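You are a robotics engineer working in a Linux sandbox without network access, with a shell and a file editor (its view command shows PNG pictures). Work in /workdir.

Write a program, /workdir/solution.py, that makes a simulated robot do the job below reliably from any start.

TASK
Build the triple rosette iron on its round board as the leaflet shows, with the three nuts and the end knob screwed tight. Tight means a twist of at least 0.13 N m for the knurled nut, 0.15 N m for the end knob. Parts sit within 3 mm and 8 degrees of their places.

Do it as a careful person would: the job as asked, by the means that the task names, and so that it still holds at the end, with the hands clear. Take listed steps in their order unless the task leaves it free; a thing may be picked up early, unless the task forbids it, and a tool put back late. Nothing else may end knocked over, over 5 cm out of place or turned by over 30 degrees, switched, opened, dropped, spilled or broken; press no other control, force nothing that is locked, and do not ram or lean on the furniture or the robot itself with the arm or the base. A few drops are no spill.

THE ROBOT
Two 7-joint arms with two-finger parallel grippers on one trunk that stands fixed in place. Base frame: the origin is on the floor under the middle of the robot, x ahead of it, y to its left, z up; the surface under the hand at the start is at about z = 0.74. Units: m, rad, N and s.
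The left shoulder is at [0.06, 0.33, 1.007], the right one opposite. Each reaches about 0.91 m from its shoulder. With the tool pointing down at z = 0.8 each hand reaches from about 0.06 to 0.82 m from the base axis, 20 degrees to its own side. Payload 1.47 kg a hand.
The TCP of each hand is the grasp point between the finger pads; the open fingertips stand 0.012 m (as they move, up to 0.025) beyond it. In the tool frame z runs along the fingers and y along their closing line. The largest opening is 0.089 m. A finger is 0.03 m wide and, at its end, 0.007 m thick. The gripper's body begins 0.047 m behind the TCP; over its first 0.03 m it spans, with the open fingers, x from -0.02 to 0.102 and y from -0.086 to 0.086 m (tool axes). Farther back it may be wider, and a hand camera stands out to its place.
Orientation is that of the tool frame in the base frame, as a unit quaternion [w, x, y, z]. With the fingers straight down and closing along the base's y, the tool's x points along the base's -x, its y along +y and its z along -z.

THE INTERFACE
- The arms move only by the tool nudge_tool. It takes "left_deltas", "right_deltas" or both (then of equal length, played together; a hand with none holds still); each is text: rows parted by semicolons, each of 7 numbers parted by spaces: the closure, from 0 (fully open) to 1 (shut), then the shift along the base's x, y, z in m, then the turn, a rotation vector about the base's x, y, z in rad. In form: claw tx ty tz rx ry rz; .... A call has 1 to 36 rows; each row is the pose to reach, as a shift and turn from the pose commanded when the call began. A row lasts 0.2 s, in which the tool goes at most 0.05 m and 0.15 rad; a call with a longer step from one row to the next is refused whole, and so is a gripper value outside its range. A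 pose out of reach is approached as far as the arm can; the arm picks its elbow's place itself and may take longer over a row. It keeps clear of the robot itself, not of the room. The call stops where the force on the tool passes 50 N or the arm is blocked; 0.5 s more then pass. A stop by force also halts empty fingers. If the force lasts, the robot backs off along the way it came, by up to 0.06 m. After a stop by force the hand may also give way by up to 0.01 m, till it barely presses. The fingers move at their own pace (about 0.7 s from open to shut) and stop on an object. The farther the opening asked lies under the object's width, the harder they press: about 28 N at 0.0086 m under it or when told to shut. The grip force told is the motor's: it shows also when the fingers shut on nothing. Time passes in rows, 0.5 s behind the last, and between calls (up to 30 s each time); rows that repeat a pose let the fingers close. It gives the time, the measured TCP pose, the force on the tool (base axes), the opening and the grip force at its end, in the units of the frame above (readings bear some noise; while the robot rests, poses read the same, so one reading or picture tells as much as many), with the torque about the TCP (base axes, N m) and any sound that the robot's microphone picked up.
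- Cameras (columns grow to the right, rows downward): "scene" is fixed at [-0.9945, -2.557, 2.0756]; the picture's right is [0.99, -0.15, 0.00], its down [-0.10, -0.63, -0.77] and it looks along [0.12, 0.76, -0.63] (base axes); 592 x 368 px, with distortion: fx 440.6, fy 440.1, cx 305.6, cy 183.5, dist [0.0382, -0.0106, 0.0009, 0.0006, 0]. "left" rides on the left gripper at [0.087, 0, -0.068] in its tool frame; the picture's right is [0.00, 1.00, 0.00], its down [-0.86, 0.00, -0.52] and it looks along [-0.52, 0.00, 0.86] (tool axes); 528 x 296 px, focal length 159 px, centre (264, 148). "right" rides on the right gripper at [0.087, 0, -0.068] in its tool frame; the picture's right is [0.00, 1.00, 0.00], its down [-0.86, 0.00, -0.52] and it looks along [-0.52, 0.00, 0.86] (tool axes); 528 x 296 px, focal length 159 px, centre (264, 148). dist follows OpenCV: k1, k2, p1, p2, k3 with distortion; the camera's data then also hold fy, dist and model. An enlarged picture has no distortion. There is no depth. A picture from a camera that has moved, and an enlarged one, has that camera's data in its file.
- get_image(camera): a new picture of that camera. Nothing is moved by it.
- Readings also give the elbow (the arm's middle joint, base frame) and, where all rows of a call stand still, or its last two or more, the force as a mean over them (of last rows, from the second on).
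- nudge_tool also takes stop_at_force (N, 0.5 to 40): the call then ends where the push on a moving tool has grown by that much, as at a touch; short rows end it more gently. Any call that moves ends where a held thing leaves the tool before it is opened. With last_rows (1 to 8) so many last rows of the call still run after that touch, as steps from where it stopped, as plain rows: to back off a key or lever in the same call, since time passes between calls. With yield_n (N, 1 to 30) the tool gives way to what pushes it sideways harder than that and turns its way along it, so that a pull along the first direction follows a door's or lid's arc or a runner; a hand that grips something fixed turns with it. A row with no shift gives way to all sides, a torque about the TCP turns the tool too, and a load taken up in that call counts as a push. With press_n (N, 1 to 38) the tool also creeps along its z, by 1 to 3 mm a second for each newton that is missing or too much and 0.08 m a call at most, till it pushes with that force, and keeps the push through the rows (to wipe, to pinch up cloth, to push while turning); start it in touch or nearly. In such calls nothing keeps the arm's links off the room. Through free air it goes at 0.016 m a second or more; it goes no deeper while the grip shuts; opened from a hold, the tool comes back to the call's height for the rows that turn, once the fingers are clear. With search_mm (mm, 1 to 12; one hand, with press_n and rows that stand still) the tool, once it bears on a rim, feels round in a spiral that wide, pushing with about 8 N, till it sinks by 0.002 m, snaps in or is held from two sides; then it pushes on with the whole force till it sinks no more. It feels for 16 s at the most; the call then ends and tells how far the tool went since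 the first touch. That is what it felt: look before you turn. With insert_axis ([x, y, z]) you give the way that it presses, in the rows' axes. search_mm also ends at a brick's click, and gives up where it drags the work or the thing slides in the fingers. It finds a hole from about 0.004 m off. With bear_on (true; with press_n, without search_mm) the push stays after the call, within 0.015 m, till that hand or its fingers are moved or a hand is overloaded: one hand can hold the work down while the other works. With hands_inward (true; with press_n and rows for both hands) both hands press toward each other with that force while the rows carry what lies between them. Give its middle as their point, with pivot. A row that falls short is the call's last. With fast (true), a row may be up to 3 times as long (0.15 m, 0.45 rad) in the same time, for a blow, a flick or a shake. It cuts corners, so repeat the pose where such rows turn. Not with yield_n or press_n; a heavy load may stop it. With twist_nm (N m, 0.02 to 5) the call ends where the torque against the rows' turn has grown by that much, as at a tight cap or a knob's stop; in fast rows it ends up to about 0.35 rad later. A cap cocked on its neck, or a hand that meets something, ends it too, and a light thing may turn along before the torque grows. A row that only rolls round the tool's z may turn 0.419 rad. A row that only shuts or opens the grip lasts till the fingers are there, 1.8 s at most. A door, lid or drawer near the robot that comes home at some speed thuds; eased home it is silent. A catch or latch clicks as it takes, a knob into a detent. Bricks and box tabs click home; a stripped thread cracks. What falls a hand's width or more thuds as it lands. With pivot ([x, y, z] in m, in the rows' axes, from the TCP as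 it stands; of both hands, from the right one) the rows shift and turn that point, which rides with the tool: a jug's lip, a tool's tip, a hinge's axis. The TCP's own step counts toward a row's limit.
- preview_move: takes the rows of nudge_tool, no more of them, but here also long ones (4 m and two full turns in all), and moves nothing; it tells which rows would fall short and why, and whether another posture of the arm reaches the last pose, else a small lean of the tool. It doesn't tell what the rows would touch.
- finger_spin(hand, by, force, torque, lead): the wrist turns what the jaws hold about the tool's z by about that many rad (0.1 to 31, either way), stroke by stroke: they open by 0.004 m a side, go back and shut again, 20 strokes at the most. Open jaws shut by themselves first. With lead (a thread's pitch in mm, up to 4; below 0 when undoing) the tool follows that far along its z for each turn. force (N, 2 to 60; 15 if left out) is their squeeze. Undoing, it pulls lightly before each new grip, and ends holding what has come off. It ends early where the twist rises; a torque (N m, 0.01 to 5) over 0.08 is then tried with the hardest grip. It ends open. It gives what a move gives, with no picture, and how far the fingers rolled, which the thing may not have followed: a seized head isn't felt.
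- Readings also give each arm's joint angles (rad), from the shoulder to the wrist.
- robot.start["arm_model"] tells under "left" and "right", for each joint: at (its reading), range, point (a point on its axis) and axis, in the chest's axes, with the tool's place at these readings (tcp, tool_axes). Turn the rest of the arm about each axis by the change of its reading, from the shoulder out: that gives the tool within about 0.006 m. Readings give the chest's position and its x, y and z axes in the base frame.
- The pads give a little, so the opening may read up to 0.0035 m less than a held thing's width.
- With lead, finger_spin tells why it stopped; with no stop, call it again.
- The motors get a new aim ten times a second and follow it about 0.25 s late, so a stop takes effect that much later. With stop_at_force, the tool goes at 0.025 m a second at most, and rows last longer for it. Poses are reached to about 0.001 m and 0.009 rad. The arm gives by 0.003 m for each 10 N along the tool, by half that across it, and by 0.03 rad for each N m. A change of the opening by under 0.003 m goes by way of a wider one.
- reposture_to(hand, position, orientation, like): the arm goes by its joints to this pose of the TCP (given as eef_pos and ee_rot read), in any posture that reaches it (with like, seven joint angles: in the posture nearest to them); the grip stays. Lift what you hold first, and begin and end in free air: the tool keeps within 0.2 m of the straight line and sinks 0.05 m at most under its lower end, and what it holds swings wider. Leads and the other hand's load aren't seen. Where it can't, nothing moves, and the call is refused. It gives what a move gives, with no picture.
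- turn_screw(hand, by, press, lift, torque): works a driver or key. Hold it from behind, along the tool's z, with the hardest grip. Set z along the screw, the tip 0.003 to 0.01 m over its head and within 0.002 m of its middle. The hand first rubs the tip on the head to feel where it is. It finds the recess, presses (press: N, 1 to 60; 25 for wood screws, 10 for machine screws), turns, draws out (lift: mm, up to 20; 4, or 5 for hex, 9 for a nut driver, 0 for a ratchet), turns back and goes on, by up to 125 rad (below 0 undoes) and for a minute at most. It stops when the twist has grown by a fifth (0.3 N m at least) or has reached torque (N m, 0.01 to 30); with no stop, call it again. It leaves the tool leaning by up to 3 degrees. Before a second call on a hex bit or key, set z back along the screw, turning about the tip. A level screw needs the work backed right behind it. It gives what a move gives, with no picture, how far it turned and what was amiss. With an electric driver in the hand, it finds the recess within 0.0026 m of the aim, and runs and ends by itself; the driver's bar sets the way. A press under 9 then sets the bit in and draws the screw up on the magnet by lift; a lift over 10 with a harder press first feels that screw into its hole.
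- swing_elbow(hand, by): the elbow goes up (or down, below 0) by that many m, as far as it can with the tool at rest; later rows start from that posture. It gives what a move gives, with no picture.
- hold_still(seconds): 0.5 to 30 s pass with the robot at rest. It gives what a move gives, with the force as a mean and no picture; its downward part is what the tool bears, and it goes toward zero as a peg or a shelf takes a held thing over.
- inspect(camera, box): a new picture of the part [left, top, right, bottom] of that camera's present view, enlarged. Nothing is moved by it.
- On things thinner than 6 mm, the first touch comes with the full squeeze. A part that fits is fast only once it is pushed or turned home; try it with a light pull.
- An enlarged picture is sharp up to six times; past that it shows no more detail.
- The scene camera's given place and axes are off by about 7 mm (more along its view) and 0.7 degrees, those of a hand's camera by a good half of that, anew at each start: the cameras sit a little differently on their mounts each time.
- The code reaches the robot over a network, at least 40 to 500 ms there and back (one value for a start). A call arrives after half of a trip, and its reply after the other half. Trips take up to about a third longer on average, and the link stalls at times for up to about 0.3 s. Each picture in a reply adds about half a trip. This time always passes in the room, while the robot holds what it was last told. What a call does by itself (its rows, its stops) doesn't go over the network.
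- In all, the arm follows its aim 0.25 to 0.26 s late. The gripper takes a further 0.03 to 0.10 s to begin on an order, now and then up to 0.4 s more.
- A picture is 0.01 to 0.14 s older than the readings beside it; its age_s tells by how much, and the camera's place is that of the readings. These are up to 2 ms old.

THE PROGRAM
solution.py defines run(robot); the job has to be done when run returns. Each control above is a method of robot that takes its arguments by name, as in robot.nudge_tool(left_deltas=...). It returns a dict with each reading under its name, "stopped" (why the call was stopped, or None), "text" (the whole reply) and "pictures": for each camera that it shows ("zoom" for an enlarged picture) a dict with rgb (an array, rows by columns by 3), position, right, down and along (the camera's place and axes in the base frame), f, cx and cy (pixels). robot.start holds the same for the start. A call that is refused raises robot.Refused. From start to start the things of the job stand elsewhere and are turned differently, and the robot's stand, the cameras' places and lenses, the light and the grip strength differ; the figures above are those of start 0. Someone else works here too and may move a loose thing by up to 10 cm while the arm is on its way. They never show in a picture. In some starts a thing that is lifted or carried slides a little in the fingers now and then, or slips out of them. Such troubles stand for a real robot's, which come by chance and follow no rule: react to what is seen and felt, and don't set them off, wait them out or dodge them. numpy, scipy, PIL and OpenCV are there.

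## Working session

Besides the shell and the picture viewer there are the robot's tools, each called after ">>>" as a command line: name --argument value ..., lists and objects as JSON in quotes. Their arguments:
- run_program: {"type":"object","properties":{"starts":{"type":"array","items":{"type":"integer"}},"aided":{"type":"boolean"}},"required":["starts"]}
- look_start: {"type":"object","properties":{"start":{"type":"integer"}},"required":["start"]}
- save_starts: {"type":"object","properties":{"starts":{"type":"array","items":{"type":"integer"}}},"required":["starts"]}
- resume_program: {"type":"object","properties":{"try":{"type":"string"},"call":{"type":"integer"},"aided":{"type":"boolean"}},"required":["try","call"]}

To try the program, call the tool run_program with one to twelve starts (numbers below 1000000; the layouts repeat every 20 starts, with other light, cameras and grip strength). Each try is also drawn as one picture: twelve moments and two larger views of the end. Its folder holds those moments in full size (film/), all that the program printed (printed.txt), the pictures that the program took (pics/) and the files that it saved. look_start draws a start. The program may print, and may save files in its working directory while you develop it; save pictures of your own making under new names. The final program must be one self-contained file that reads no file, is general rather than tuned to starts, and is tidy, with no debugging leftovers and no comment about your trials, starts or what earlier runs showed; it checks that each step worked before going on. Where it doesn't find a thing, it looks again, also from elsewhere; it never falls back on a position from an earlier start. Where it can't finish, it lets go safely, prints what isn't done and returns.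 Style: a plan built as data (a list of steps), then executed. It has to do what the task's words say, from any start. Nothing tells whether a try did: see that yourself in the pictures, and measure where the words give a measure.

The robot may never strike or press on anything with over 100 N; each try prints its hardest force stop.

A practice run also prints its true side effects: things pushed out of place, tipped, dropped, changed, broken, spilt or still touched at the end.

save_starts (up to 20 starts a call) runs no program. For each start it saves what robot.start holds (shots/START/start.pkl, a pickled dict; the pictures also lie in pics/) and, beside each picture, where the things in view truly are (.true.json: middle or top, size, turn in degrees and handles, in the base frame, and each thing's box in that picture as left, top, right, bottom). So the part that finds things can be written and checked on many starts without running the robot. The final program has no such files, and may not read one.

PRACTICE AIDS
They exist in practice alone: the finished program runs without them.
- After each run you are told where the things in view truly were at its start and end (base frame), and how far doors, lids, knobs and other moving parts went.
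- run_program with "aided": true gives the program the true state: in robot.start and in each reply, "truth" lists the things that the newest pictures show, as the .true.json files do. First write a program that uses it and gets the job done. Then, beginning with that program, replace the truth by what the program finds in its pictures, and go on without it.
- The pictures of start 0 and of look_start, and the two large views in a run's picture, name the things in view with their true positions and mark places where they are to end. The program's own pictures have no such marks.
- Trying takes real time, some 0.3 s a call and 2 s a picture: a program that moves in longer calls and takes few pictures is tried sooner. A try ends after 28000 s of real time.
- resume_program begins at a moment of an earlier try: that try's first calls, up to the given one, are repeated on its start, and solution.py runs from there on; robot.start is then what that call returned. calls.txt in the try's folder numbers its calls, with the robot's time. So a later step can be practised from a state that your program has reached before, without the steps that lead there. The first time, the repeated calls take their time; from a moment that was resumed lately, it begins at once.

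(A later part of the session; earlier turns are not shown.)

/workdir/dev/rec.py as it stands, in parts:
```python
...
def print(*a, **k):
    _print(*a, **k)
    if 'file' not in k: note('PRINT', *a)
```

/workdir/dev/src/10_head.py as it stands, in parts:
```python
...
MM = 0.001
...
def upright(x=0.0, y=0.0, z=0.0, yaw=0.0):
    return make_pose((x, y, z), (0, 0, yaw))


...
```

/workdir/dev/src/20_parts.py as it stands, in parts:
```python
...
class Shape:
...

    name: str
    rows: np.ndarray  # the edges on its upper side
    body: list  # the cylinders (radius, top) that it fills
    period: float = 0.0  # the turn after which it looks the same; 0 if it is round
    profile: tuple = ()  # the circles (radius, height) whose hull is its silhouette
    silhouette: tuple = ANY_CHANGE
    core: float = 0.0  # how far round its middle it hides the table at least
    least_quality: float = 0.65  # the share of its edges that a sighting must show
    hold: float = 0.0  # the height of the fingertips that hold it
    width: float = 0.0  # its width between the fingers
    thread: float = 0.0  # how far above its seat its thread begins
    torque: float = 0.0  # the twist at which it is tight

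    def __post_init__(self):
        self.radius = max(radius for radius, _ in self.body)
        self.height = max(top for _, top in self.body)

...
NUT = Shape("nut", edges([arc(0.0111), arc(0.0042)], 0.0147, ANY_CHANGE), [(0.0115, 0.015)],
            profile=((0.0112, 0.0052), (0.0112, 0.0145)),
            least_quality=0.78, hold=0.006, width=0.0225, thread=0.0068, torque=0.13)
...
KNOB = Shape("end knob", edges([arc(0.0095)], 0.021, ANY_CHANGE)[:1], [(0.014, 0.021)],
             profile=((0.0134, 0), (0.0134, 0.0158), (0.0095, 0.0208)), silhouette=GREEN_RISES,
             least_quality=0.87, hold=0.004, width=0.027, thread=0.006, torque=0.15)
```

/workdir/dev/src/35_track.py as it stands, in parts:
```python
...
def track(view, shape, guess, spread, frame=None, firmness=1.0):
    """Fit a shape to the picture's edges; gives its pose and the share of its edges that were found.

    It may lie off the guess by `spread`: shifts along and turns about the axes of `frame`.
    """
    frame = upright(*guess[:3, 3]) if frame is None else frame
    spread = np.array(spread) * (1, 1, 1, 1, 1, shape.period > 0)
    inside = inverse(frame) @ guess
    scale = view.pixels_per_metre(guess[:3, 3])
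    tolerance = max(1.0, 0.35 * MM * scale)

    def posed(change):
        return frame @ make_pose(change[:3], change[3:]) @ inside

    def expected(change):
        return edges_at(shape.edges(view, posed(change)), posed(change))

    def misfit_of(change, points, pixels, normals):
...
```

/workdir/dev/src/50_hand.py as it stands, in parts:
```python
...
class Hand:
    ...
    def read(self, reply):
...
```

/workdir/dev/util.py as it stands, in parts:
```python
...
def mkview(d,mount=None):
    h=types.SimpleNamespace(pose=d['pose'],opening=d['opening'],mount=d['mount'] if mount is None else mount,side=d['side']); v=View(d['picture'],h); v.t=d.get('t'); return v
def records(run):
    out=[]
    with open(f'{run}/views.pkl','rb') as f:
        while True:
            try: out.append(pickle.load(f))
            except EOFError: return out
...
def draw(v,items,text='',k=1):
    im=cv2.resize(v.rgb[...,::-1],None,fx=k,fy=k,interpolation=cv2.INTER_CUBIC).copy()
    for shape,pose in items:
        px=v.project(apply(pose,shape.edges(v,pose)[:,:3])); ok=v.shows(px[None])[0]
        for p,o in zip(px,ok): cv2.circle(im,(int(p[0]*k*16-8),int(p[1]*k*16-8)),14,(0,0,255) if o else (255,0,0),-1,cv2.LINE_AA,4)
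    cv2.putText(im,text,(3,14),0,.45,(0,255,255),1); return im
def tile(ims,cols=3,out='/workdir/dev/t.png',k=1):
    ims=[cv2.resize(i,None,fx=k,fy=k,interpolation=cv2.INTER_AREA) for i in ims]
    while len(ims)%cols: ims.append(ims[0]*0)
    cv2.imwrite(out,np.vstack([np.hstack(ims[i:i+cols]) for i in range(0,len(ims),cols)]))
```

```bash
cd /workdir/runs; grep -h "measure .* end knob" 024_*/log.txt | cut -c1-130 | head -70; echo; for r in 024_*; do echo $r; grep "insert" $r/log.txt | cut -c1-110; done
```

```text
[602 1255s] measure 134 end knob 0.6271 [ 0.4325 -0.241   0.7398] 0.0 0.3799
[608 1268s] measure 136 end knob 0.6102 [ 0.4325 -0.2414  0.7398] -0.0 0.5772
[614 1279s] measure 138 end knob 0.6483 [ 0.4326 -0.2412  0.7398] -0.0 0.4005
[620 1292s] measure 140 end knob 0.5932 [ 0.4327 -0.2411  0.7398] -0.0 0.7443
[626 1304s] measure 142 end knob 0.6108 [ 0.4328 -0.2411  0.7398] -0.0 0.5355
[632 1316s] measure 144 end knob 0.5774 [ 0.4324 -0.2411  0.7398] -0.0 0.5701
[638 1329s] measure 146 end knob 0.6271 [ 0.4327 -0.2413  0.7398] -0.0 0.8842
[620 1183s] measure 137 end knob 0.678 [ 0.6056 -0.4009  0.7401] 0.0 0.7906
[622 1185s] measure 138 end knob 0.6317 [ 0.6051 -0.4009  0.7401] 0.0 0.4568
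[628 1195s] measure 140 end knob 0.7119 [ 0.6053 -0.4011  0.7401] 0.0 0.5661
[630 1196s] measure 141 end knob 0.6772 [ 0.6052 -0.401   0.7401] 0.0 0.0821
[637 1206s] measure 142 end knob 0.6972 [ 0.6053 -0.4002  0.7401] 0.0 0.7535
[502 1062s] measure 116 end knob 0.7141 [ 0.4079 -0.3914  0.7403] 0.0 1.0119
[504 1064s] measure 117 end knob 0.7258 [ 0.408  -0.3914  0.7403] 0.0 0.1096
[512 1075s] measure 118 end knob 0.7348 [ 0.4075 -0.3916  0.7403] 0.0 0.5775
[622 1510s] measure 158 end knob 0.6271 [ 0.6994 -0.2331  0.7404] -0.0 1.3861
[629 1529s] measure 160 end knob 0.6787 [ 0.6989 -0.233   0.7404] -0.0 0.8969
[631 1532s] measure 161 end knob 0.6665 [ 0.6993 -0.2337  0.7404] -0.0 0.7847
[637 1543s] measure 162 end knob 0.6725 [ 0.6994 -0.2348  0.7404] -0.0 1.0833
[564 1223s] measure 125 end knob 0.7458 [ 0.4811 -0.2898  0.7398] 0.0 0.59
[566 1225s] measure 126 end knob 0.6727 [ 0.4809 -0.2901  0.7398] -0.0 0.3873
[574 1238s] measure 127 end knob 0.6746 [ 0.4803 -0.2898  0.7398] -0.0 0.5954
[583 1268s] measure 129 end knob 0.6162 [ 0.5415 -0.088   0.7398] 0.6822 2.4466
[589 1280s] measure 131 end knob 0.6568 [ 0.5416 -0.0883  0.7398] -0.0 0.9415
[591 1282s] measure 132 end knob 0.636 [ 0.5413 -0.0881  0.7398] -0.0 0.3183
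[597 1295s] measure 134 end knob 0.6515 [ 0.5414 -0.0881  0.7398] 0.0 1.0559
[603 1308s] measure 136 end knob 0.6522 [ 0.5415 -0.0884  0.7398] -0.0 0.3575
[609 1319s] measure 138 end knob 0.6181 [ 0.5414 -0.0882  0.7398] -0.0 0.5329
[615 1332s] measure 140 end knob 0.6308 [ 0.5417 -0.0885  0.7398] 0.0 0.5182
[621 1344s] measure 142 end knob 0.6271 [ 0.5419 -0.0882  0.7398] -0.0 1.0848
[597 1136s] measure 132 end knob 0.7057 [ 0.322  -0.332   0.7396] -0.0 0.272
[599 1138s] measure 133 end knob 0.6943 [ 0.3216 -0.3316  0.7396] 0.0 0.5591
[605 1146s] measure 134 end knob 0.7384 [ 0.3221 -0.3316  0.7396] -0.0 0.4716
[614 1169s] measure 136 end knob 0.6298 [ 0.3588 -0.241   0.7396] 0.1756 1.559
[620 1179s] measure 138 end knob 0.661 [ 0.3593 -0.2417  0.7396] -0.0 1.0185
[622 1181s] measure 139 end knob 0.7297 [ 0.3589 -0.2414  0.7396] 0.0 0.5215
[629 1191s] measure 140 end knob 0.7396 [ 0.3593 -0.2416  0.7396] -0.0 0.4914
[528 1267s] measure 118 end knob 0.6648 [ 0.4553 -0.3867  0.7403] 0.0 0.4439
[530 1270s] measure 119 end knob 0.7212 [ 0.4555 -0.3866  0.7403] 0.0 0.198
[535 1279s] measure 120 end knob 0.7099 [ 0.4558 -0.3856  0.7403] 0.0 1.0616
[552 1293s] measure 123 end knob 0.678 [ 0.4262 -0.1019  0.7401] 0.0 1.1523
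[554 1295s] measure 124 end knob 0.6223 [ 0.4257 -0.1022  0.7401] 0.0 0.5524
[560 1308s] measure 126 end knob 0.6441 [ 0.4264 -0.1014  0.7401] -0.0 1.2578
[566 1322s] measure 128 end knob 0.661 [ 0.4264 -0.1017  0.7401] -0.0 0.5552
[568 1324s] measure 129 end knob 0.6357 [ 0.4258 -0.1013  0.7401] -0.0 0.6639
[574 1337s] measure 131 end knob 0.6964 [ 0.4265 -0.1015  0.7401] -0.0 0.7574
[576 1340s] measure 132 end knob 0.5967 [ 0.4261 -0.1016  0.7401] -0.0 0.3979
[582 1353s] measure 134 end knob 0.6271 [ 0.4264 -0.1016  0.7401] -0.0 1.0325
[588 1366s] measure 136 end knob 0.6196 [ 0.4263 -0.1017  0.7401] -0.0 1.1077
[594 1380s] measure 138 end knob 0.6469 [ 0.4264 -0.1016  0.7401] -0.0 0.6054
[578 1150s] measure 126 end knob 0.0 [ 0.4226 -0.2961  0.7399] 0.0 0.0

024_start120
[64 131s] insert True [ 0.3434 -0.5289  0.0502] [-0.2 -0.3  0.8]
[86 166s] insert True [ 1.5102 -1.0944  0.1268] [-0.3  0.3 -0.1]
[108 198s] insert True [ 0.7191 -0.6545  0.2695] [-0.8  0.1  0.3]
[131 239s] insert True [-0.4703  0.5901 -0.1903] [-0.5 -0.9 -1.3]
[158 283s] insert True [0.5786 0.9248 7.1924] [ 0.1 -0.2 -1. ]
[289 576s] insert True [0.6079 0.0204 6.8371] [ 0.1 -0.9  1.3]
[412 859s] insert True [0.7593 0.2777 6.9724] [ 0.  -0.3  0.4]
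[573 1193s] insert True [0.2403 0.0064 0.8197] [0.1 0.7 1.4]
[595 1238s] insert True [ 0.5697 -0.6352  0.1873] [-0.1  0.3  0. ]
024_start121
[71 139s] insert True [1.2821 0.7843 5.0303] [-0.5  0.4  0.1]
[78 147s] insert True [0.6553 0.171  0.6076] [-0.2 -0.5 -0.2]
[121 207s] insert True [2.1432 0.3937 0.1682] [-1.2  0.1  1. ]
[148 250s] insert True [ 0.2565 -0.4856  0.1558] [-0.83  1.19  6.08]
[168 285s] insert True [0.579  1.3175 0.4611] [-1.  -0.5  0. ]
[190 315s] insert True [-0.8522 -0.1019  6.6746] [-0.2 -0.9  0.8]
[299 563s] insert True [ 0.8167 -0.3843  6.5724] [-0.4 -0.3  0.4]
[402 806s] insert True [0.2837 0.2468 6.5439] [-0.2  0.  -0.6]
[591 1135s] insert True [-0.1773  0.4402 -0.3836] [-0.8 -0.4  1.2]
[614 1174s] insert True [-0.2676 -0.1519  0.8372] [0.1 0.5 0.2]
[645 1218s] insert True [-0.1702 -0.3418  7.5148] [0.1 0.3 0. ]
024_start122
[64 122s] insert True [0.1448 0.6457 0.0451] [-2.84  0.82  6.67]
[84 148s] insert True [ 1.6117 -0.5709  0.2029] [-0.8  0.4  1.5]
[106 179s] insert True [ 0.1894 -0.4239  0.4667] [-0.3 -0.1  0.2]
[125 213s] insert True [ 0.7844  0.4502 -0.3466] [-1.95 -1.37  5.25]
[145 249s] insert True [ 0.0541 -0.223   6.7482] [ 0.5 -0.5  0.3]
[256 501s] insert True [-0.245 -0.207  6.916] [ 0.5 -0.7 -0.9]
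[355 737s] insert True [0.7996 0.7155 7.2665] [0.2 0.2 0.1]
[474 1009s] insert True [-0.1818 -0.7765  1.0656] [-0.2  0.8 -0.7]
[496 1052s] insert True [-0.3619  0.2093  0.1307] [-1.   0.1  1. ]
[523 1093s] insert True [-0.7614 -0.2232  7.4629] [0.  0.6 0.6]
024_start123
[136 289s] insert True [-0.519   0.5002  0.2726] [-0.1 -0.1  0.4]
[159 332s] insert True [-0.0278 -0.4546  0.5606] [-0.1  0.2  0.6]
[185 381s] insert True [ 1.871  -1.1784  0.7429] [0.5 0.6 1.1]
[212 440s] insert True [ 0.0581 -0.716   0.2836] [0.6 0.2 0.2]
[238 492s] insert True [ 0.0829 -0.9612  6.6919] [ 0.4 -0.1  0.3]
[356 807s] insert True [ 0.5282 -0.1412  6.7088] [-0.5  0.1  0.7]
[472 1118s] insert True [-0.1888 -0.1178  6.07  ] [ 0.  -0.5  1.2]
[597 1456s] insert False [ 0.4513  1.1155 -0.0114] [ 1.09 -0.2   3.95]
[616 1498s] insert True [-0.5088  0.2359  0.2339] [-0.4  0.1  0.5]
[645 1563s] insert True [-0.9471  0.8581  7.6042] [-1.1 -0.5 -0.1]
024_start124
[64 132s] insert True [ 1.1811  0.0335 -0.1716] [-0.8 -0.9  1.1]
[87 165s] insert True [0.2252 1.0278 0.2964] [-0.8  0.  -0.4]
[110 199s] insert True [ 0.0738 -0.2484  0.2901] [ 0.1  0.  -0.3]
[130 236s] insert True [0.1989 0.1855 1.0486] [ 0.6 -0.6  1. ]
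[166 305s] insert True [1.2563 0.1591 7.2839] [ 0.  -0.4  0. ]
[270 566s] insert True [-0.0416  0.1475  6.3496] [ 0.1  0.  -0.3]
[395 852s] insert True [0.6245 0.2457 6.6904] [ 0.1 -0.3 -0.3]
[530 1153s] insert True [-1.0874  0.4875  0.7169] [-0.6 -0.3 -0.2]
[557 1208s] insert True [-0.0134 -0.0488  0.0837] [-0.2 -0.8 -0.7]
024_start125
[78 151s] insert True [ 1.1097  0.9194 -0.0151] [-1.64 -0.13  5.71]
[105 194s] insert True [ 1.1343 -0.3898  0.1265] [-0.8  0.3  0.6]
[129 235s] insert True [ 0.3902 -0.0517  0.1308] [-0.1 -0.2  1.1]
[152 268s] insert True [ 0.2201  0.7594 -0.0658] [-3.22 -1.22  5.  ]
[170 296s] insert True [-0.0063  0.7782  6.747 ] [ 0.4 -1.   0.3]
[271 537s] insert True [-0.3032  0.0058  9.4538] [ 1.  -0.3  1. ]
024_start127
[64 122s] insert True [-0.6293 -1.3182  0.2911] [-0.7  0.1  0.8]
[86 154s] insert True [ 0.2754 -1.2502  0.6814] [-0.3 -0.1  1.1]
[109 185s] insert True [ 0.9205 -0.8055  0.5568] [0.5 0.5 0.7]
[133 224s] insert True [ 0.5     1.2832 -0.4703] [ 0.2 -1.1 -2.1]
[156 261s] insert True [ 0.3272 -0.7005  6.5395] [-0.5  0.   1.2]
[259 497s] insert True [-0.3128 -0.0136  7.0876] [0.3 0.3 0.4]
[372 747s] insert True [-0.3168 -0.3838  6.7681] [ 1.2 -0.6 -0.6]
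[567 1077s] insert True [1.011  0.0829 1.2151] [-0.9  0.3 -0.5]
[590 1119s] insert True [ 0.5073  0.3795 -0.3227] [ 0.6 -0.7 -0.1]
[635 1200s] insert True [0.27   0.4615 7.2435] [-0.4 -0.1  0. ]
024_start128
[67 159s] insert True [0.4011 1.0077 0.2374] [-0.5  1.2 -1.3]
[89 202s] insert True [1.1117 0.4963 0.6356] [-0.1  0.9 -0.2]
[111 238s] insert True [ 0.6664 -0.7397  0.3301] [-1.42  1.94  6.1 ]
[134 284s] insert True [ 0.926   1.3065 -0.234 ] [0.2 0.4 0.6]
[156 324s] insert True [ 0.6022 -0.2299  6.7521] [ 0.3  0.2 -0.4]
[280 631s] insert True [-0.2793  0.3396  6.7245] [ 0.5 -1.2  0. ]
[401 933s] insert True [ 0.0154 -0.1626  6.6864] [ 0.3 -1.2 -0.4]
[502 1216s] insert True [ 0.1676 -0.1628  0.0058] [-0.3 -0.1 -0.3]
[522 1256s] insert True [0.7681 0.3543 0.2207] [-1.5 -0.2  1.2]
[545 1297s] insert True [-1.1132 -0.1418  7.387 ] [-0.7 -0.4  1.3]
024_start130
[63 142s] insert True [-0.5533 -0.3125  0.3937] [0.  0.4 0.5]
[86 180s] insert True [ 0.6445 -0.0113  0.1395] [-0.4  0.2  0.8]
[108 220s] insert True [0.6436 0.7503 0.5025] [-0.1  0.2  0.5]
[131 266s] insert True [-0.336   2.1552 -0.1752] [0.1 0.4 0.7]
[161 326s] insert True [ 0.6289 -1.0305  6.7726] [ 0.   0.5 -0.4]
[280 630s] insert True [0.3892 0.2321 7.0132] [-0.4 -1.2 -0.1]
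[402 927s] insert True [ 0.2993 -0.0919  6.9398] [-0.2  0.8  0.5]
[522 1232s] insert True [ 0.9335 -0.415   0.902 ] [-0.7  0.1  0.5]
[546 1280s] insert True [-0.3583  0.5212  0.422 ] [-0.5  0.3  1. ]
024_start132
[68 127s] insert True [ 0.5896 -0.9157  0.0835] [ 0.3 -0.1  1.5]
[88 154s] insert True [ 0.76   -0.1753  0.3326] [-0.2 -0.1 -0.3]
[126 208s] insert True [ 0.1745 -1.4379  0.2702] [0.1 0.3 1.3]
[147 243s] insert False [ 0.4291  0.453  -0.4107] [-0.66 -1.27  4.04]
[167 274s] insert True [-0.3982  0.1861  7.1068] [-0.2 -1.1  0.9]
[306 551s] insert True [-0.6724  0.8975  5.9959] [-0.1  1.1 -0.9]
[437 830s] insert True [-0.2945  0.3508  6.6106] [0.4 0.4 0. ]
[547 1096s] insert True [-0.8958 -0.1568 -0.3454] [-0.2 -0.1  0.8]
[572 1140s] insert True [-0.0724 -0.0621 -0.1136] [ 0.1 -0.9  0.8]
```

```bash
cd /workdir/dev; cat > k1.py <<'E'
from util import *
ims=[]
for run,idx in (('024_start120',[134,136]),('024_start121',[137,138]),('024_start124',[129,132]),('024_start130',[124,132]),('024_start122',[116])):
    R=records('../runs/'+run)
    for i in idx:
        v=mkview(R[i]); 
        t=[t for t in R[i]['truth'] if t['name']=='end knob'][0]
        c=np.array(t['centre']); g=upright(c[0],c[1],0.74)
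        p,q=track(v,KNOB,g,(0.003,0.003,0,0,0,0))
        print(run,i,q,1000*(p[:2,3]-c[:2]),t['size'] if 'size' in t else '', c)
        ims.append(draw(v,[(KNOB,p)],f'{run} {i} {q:.2f}'))
tile(ims,3)
E
python k1.py
```

```text
024_start120 134 0.6271186440677966 [-0.345 -0.026] [0.028, 0.027, 0.021] [ 0.433 -0.241  0.75 ]
024_start120 136 0.6101694915254238 [-0.407 -0.284] [0.028, 0.027, 0.021] [ 0.433 -0.241  0.75 ]
024_start121 137 0.6779661016949152 [-0.463  0.082] [0.028, 0.027, 0.021] [ 0.606 -0.401  0.75 ]
024_start121 138 0.6322560313696122 [-0.925  0.072] [0.028, 0.027, 0.021] [ 0.606 -0.401  0.75 ]
024_start124 129 0.6661562127794041 [0.636 0.837] [0.028, 0.027, 0.021] [ 0.541 -0.089  0.75 ]
024_start124 132 0.6381893760324394 [0.467 0.708] [0.028, 0.027, 0.021] [ 0.541 -0.089  0.75 ]
024_start130 124 0.6221543501016827 [-1.412 -0.194] [0.028, 0.027, 0.021] [ 0.427 -0.102  0.75 ]
024_start130 132 0.5849195922597556 [-0.956  0.49 ] [0.028, 0.027, 0.021] [ 0.427 -0.102  0.75 ]
024_start122 116 0.6971198632785435 [-0.086 -0.23 ] [0.028, 0.027, 0.021] [ 0.408 -0.391  0.75 ]
```

View /workdir/dev/t.png

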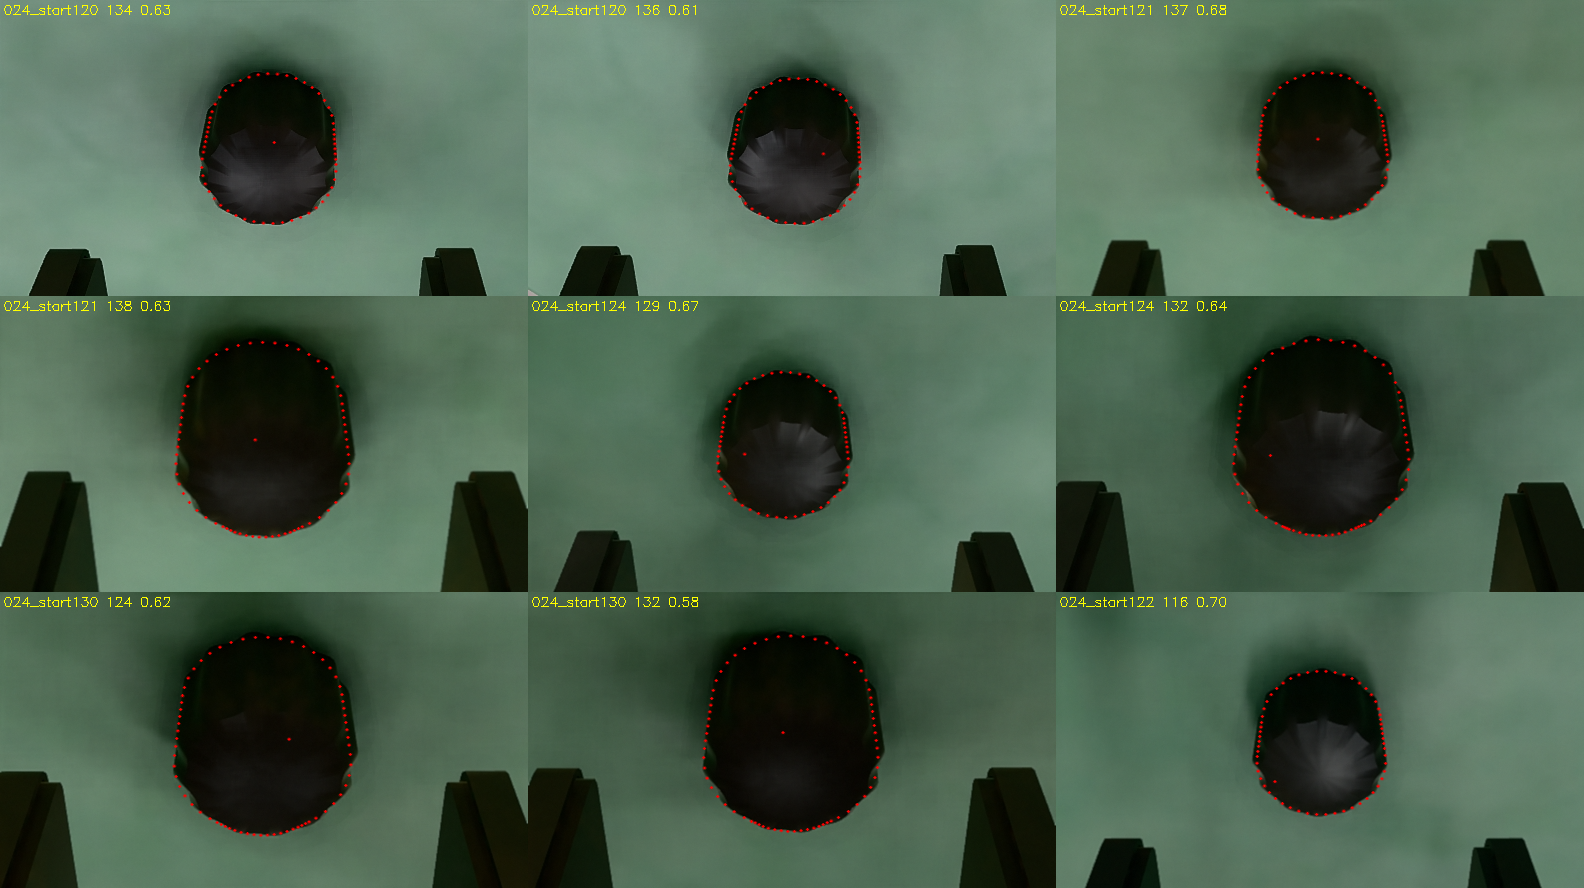

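```bash
cd /workdir/dev; python - <<'E'
import re
p='src/20_parts.py'; s=open(p).read()
s=s.replace('''    least_quality: float = 0.65  # the share of its edges that a sighting must show
''','''    roughness: float = 0.35 * MM  # how far its edges may stray from these
    least_quality: float = 0.65  # the share of its edges that a sighting must show
''')
open(p,'w').write(s)
p='src/35_track.py'; s=open(p).read()
s=s.replace("tolerance = max(1.0, 0.35 * MM * scale)","tolerance = max(1.0, shape.roughness * scale)")
open(p,'w').write(s)
E
cat > k2.py <<'E'
from util import *
import re
V=[]
for run in sorted(glob.glob('../runs/024_*')):
    idx=[int(m) for m in re.findall(r'measure (\d+) end knob 0\.[1-9]',open(run+'/log.txt').read())]
    if not idx: continue
    R=records(run)
    for i in idx:
        t=[t for t in R[i]['truth'] if t['name']=='end knob']
        V.append((run,i,mkview(R[i]),np.array(t[0]['centre'])))
print(len(V))
for r,h,rt,ht,rough in [(0.0134,0.0158,.0095,.0208,.35),(0.0134,0.0158,.0095,.0208,.7),(0.0137,0.0158,.0095,.0208,.7),(0.0136,0.0155,.0095,.0208,.6),(0.0136,0.015,.0095,.0208,.7),(0.0137,0.015,.009,.0208,.7),(0.0137,0.0145,.009,.0208,.7),(0.0137,0.015,.009,.0208,.9)]:
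    sh=replace(KNOB,profile=((r,0),(r,h),(rt,ht)),roughness=rough*MM)
    Q=[];E={}
    for run,i,v,c in V:
        p,q=track(v,sh,upright(c[0],c[1],0.74),(0.003,0.003,0,0,0,0)); Q.append(q); E.setdefault((run,tuple(c)),[]).append(1000*(p[:2,3]-c[:2]))
    print(r,h,rt,ht,rough,'q',np.min(Q).round(2),np.mean(Q).round(2),'scatter',np.sqrt(np.mean([np.var(e,0).sum() for e in E.values() if len(e)>1])).round(2),'err',np.sqrt(np.mean([np.sum(np.mean(e,0)**2) for e in E.values()])).round(2))
E
python k2.py
```

```text
50
0.0134 0.0158 0.0095 0.0208 0.35 q 0.56 0.66 scatter 0.25 err 0.65
0.0134 0.0158 0.0095 0.0208 0.7 q 0.83 0.97 scatter 0.18 err 0.61
0.0137 0.0158 0.0095 0.0208 0.7 q 0.88 0.96 scatter 0.18 err 0.66
0.0136 0.0155 0.0095 0.0208 0.6 q 0.82 0.95 scatter 0.17 err 0.67
0.0136 0.015 0.0095 0.0208 0.7 q 0.86 0.97 scatter 0.18 err 0.72
0.0137 0.015 0.009 0.0208 0.7 q 0.86 0.96 scatter 0.22 err 0.89
0.0137 0.0145 0.009 0.0208 0.7 q 0.81 0.95 scatter 0.24 err 0.97
0.0137 0.015 0.009 0.0208 0.9 q 0.87 0.98 scatter 0.22 err 0.88
```

```bash
cd /workdir/runs; sed -n '/^\[25[0-9] /,$p' 024_start125/log.txt | cut -c1-200 | head -40; grep -A12 '^#27[0-3] ' 024_start125/texts.txt | cut -c1-900 | head -40
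```

```text
[251 503s] fitted 64 nut 0.7877 [1.1587 0.0915 1.8515] -0.0
[253 505s] fitted 65 heart mould 0.5604 [-0.0506  0.7183 -0.0829] 0.1212
[253 505s] done: screw a nut tight on the heart mould's stud
[253 505s] grasp nut left 2.3562 0.0
[257 518s] measure 66 nut 0.8006 [ 0.406  -0.1096  0.7404] -0.0 1.2746
[259 520s] measure 67 nut 0.7961 [ 0.4056 -0.1092  0.7404] 0.0 0.5627
[263 527s] grip 0.022 27.4 [-0.8489 -0.4675  0.2407]
[264 527s] measure 68 nut 0.8906 [ 0.4051 -0.1099  0.7404] 0.0 0.8472
[267 532s] board 69 0.7603 [ 0.5919 -0.1051  0.7404] -0.0193 [0.1127 1.4049]
[268 532s] held 70 0.8172 0.8387 [ 1.1848 -0.0389  1.5218] [ 0.0004  0.0219 -0.    ]
[271 537s] stopped stopped in row 4 (left hand): the force on the tool changed by as much as was asked; the commanded pose now lies on the row's line, as far along as th
[271 537s] insert True [-0.3032  0.0058  9.4538] [ 1.  -0.3  1. ]
[272 539s] TROUBLE screw a nut tight on the flower mould's stud: the nut stops 9 mm above its seat
[275 544s] board 71 0.1355 [ 0.5931 -0.1011  0.7404] -0.025 [1.1878 4.0649]
[275 544s] TROUBLE screw a nut tight on the flower mould's stud: the board is not where it was
[276 546s] LOST nut [ 0.5691 -0.0587  0.8642] 0.0136 stopped in row 3 (left hand): the held thing left the tool; the commanded pose is now the measured one
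[276 546s] TROUBLE screw a nut tight on the flower mould's stud: the nut is not where it was
[327 617s] TROUBLE screw a nut tight on the flower mould's stud: not found: board, nut
[372 680s] TROUBLE screw a nut tight on the flower mould's stud: not found: board, nut
[417 743s] TROUBLE screw a nut tight on the flower mould's stud: not found: board, nut
[462 808s] TROUBLE screw a nut tight on the flower mould's stud: not found: board, nut
[462 808s] PRINT stopping, as it went wrong too often; not done: screw a nut tight on the flower mould's stud; screw a nut tight on the clover mould's stud; slide the heat guard down the rod; slide th
#270 nudge_tool {'left_deltas': '..6 0.00184; 0.84814 -0.00064 -0.00011 -0.00075 -0.00172 0.00406 0.00184'} 
 t: 535.8
left_eef_pos: [0.5647, -0.0575, 0.8357]
left_ee_rot: [-0.002, 0.995, -0.104, -0.013]
left_ft_force: [-0.7, -0.2, 0.4]
left_mean force: [-0.06, 0.04, -0.26]
left_torque: [-0.04, -0.01, 0.03]
left_width: 0.022
left_grip_force: 27.3
left_joint angles: [0.469, 0.735, 0.255, 1.386, -0.183, 1.068, 0.545]
left_elbow: [0.2642, 0.2097, 1.1912]
right_eef_pos: [0.2793, -0.4801, 1.1004]
right_ee_rot: [-0.001, 0.705, 0.709, 0.002]
--
#271 nudge_tool {'left_deltas': '..0000 0.00000; 0.84814 0.00000 0.00000 -0.01900 0.00000 0.00000 0.00000', 'stop_at_force': 6} 
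 t: 537.2
left_eef_pos: [0.5645, -0.0576, 0.8306]
left_ee_rot: [-0.001, 0.994, -0.104, -0.01]
left_ft_force: [1.0, -0.3, 1.0]
left_torque: [-0.02, -0.07, 0.0]
left_width: 0.022
left_grip_force: 27.4
left_joint angles: [0.471, 0.737, 0.253, 1.4, -0.185, 1.047, 0.546]
left_elbow: [0.2642, 0.2097, 1.1912]
right_eef_pos: [0.2794, -0.4802, 1.1004]
right_ee_rot: [-0.001, 0.705, 0.709, 0.002]
right_ft_force: [0.1, 0.1, -0.3]
--
#272 nudge_tool {'left_deltas': '..00000 0.00000; 0.84814 0.00000 0.00000 0.01155 0.00000 0.00000 0.00000'} 
 t: 538.7
left_eef_pos: [0.5642, -0.0566, 0.842]
left_ee_rot: [0.0, 0.994, -0.104, -0.01]
left_ft_force: [0.9, -2.3, -1.9]
left_mean force: [1.54, -1.94, -2.27]
left_torque: [-0.07, -0.06, 0.01]
left_width: 0.022
left_grip_force: 27.6
left_joint angles: [0.468, 0.717, 0.255, 1.398, -0.18, 1.068, 0.543]
left_elbow: [0.2578, 0.2118, 1.1921]
right_eef_pos: [0.2794, -0.4802, 1.1004]
```

```bash
cd /workdir/dev; cat > k3.py <<'E'
from util import *
ims=[]
run='024_start125'
R=records('../runs/'+run)
for i in range(66,73):
    v=mkview(R[i]); items=[]
    if R[i]['held']: items=[(NUT,R[i]['pose']@R[i]['inside'])]
    print(i,R[i]['t'],[(t['name'],t['centre'],t.get('yaw'),t.get('tilt')) for t in R[i]['truth'] if t['name'][:4] in('knur','rose','flow','thre')])
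    ims.append(draw(v,items,f'{run} {i}'))
tile(ims,3)
E
python k3.py; grep -A9 '^#27[3-6] ' ../runs/024_start125/texts.txt | grep -v joint| cut -c1-400
```

```text
66 517.8 [('rosette board', [0.591, -0.107, 0.754], -90.0, 0), ('flower batter mould', [0.566, -0.058, 0.78], -150.0, 0), ('three-armed stem', [0.586, -0.115, 0.857], 148.0, 0), ('knurled nut', [0.646, -0.106, 0.796], -131.0, 0), ('knurled nut', [0.459, -0.201, 0.747], 62.0, 0), ('knurled nut', [0.405, -0.109, 0.747], -12.0, 0), ('rosette iron leaflet', [0.842, -0.106, 0.873], -101.0, 0)]
67 519.5 [('rosette board', [0.591, -0.107, 0.754], -90.0, 0), ('flower batter mould', [0.566, -0.058, 0.78], -150.0, 0), ('three-armed stem', [0.586, -0.115, 0.857], 148.0, 0), ('knurled nut', [0.646, -0.106, 0.796], -131.0, 0), ('knurled nut', [0.459, -0.201, 0.747], 62.0, 0), ('knurled nut', [0.405, -0.109, 0.747], -12.0, 0), ('rosette iron leaflet', [0.842, -0.106, 0.873], -101.0, 0)]
68 526.6 [('rosette board', [0.591, -0.107, 0.754], -90.0, 0), ('flower batter mould', [0.566, -0.058, 0.78], -150.0, 0), ('three-armed stem', [0.586, -0.115, 0.857], 148.0, 0), ('knurled nut', [0.646, -0.106, 0.796], -131.0, 0), ('knurled nut', [0.459, -0.201, 0.747], 62.0, 0), ('knurled nut', [0.405, -0.11, 0.748], -11.0, 1), ('rosette iron leaflet', [0.842, -0.106, 0.873], -101.0, 0)]
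69 531.9 [('rosette board', [0.591, -0.107, 0.754], -90.0, 0), ('flower batter mould', [0.566, -0.058, 0.78], -150.0, 0), ('three-armed stem', [0.586, -0.115, 0.857], 148.0, 0), ('knurled nut', [0.646, -0.106, 0.796], -131.0, 0), ('knurled nut', [0.459, -0.201, 0.747], 62.0, 0), ('knurled nut', [0.564, -0.06, 0.826], 24.0, 0), ('rosette iron leaflet', [0.842, -0.106, 0.873], -101.0, 0)]
70 531.9 [('rosette board', [0.591, -0.107, 0.754], -90.0, 0), ('flower batter mould', [0.566, -0.058, 0.78], -150.0, 0), ('three-armed stem', [0.586, -0.115, 0.857], 148.0, 0), ('knurled nut', [0.646, -0.106, 0.796], -131.0, 0), ('knurled nut', [0.459, -0.201, 0.747], 62.0, 0), ('knurled nut', [0.564, -0.06, 0.826], 24.0, 0), ('rosette iron leaflet', [0.842, -0.106, 0.873], -101.0, 0)]
71 544.5 [('rosette board', [0.589, -0.105, 0.754], -89.0, 0), ('flower batter mould', [0.555, -0.029, 0.852], -143.0, 124), ('three-armed stem', [0.57, -0.09, 0.772], -151.0, 102), ('knurled nut', [0.613, -0.016, 0.773], -173.0, 102), ('knurled nut', [0.459, -0.201, 0.747], 62.0, 0), ('knurled nut', [0.562, -0.045, 0.839], 83.0, 124), ('rosette iron leaflet', [0.842, -0.106, 0.873], -101.0, 0)]
72 550.5 [('rosette board', [0.589, -0.105, 0.754], -89.0, 0), ('flower batter mould', [0.547, -0.018, 0.838], 179.0, 78), ('three-armed stem', [0.569, -0.083, 0.768], -155.0, 100), ('knurled nut', [0.612, -0.009, 0.772], -172.0, 100), ('knurled nut', [0.459, -0.201, 0.747], 62.0, 0), ('knurled nut', [0.553, -0.039, 0.842], -132.0, 78), ('rosette iron leaflet', [0.842, -0.106, 0.873], -101.0, 0)]
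#273 nudge_tool {'left_deltas': '..39 -1.05800; 0.84814 0.00114 -0.00031 0.04707 0.00272 0.00039 -1.05800'} 
 t: 542.5
left_eef_pos: [0.5649, -0.0577, 0.8893]
left_ee_rot: [-0.01, 0.807, -0.59, -0.011]
left_ft_force: [0.8, 1.0, -4.0]
left_mean force: [-0.06, 1.12, -3.45]
left_torque: [0.06, -0.02, 0.0]
left_width: 0.022
left_grip_force: 27.6
--
#274 nudge_tool {'left_deltas': '..0 -0.00385; 0.84814 0.00044 0.00079 -0.03315 -0.00837 0.00110 -0.00385'} 
 t: 544.5
left_eef_pos: [0.5662, -0.0582, 0.8678]
left_ee_rot: [-0.004, 0.805, -0.593, -0.007]
left_ft_force: [-6.0, 3.3, 12.3]
left_mean force: [-5.49, 3.19, 12.27]
left_torque: [0.19, 0.2, 0.06]
left_width: 0.0193
left_grip_force: 16.7
--
#275 inspect {'camera': 'left', 'box': [98, 0, 404, 172]} 
 1.72 times; it has an f, cx and cy of its own
#276 nudge_tool {'left_deltas': '..00000 0.00000; 0.84814 0.00000 0.00000 0.09261 0.00000 0.00000 0.00000'} 
 t: 546.2
left_eef_pos: [0.5686, -0.0575, 0.8969]
left_ee_rot: [-0.003, 0.806, -0.591, -0.003]
left_ft_force: [0.2, 0.8, 1.6]
left_torque: [-0.07, 0.07, 0.0]
left_width: 0.0136
left_grip_force: 0.0
left_elbow: [0.2605, 0.2319, 1.199]
```

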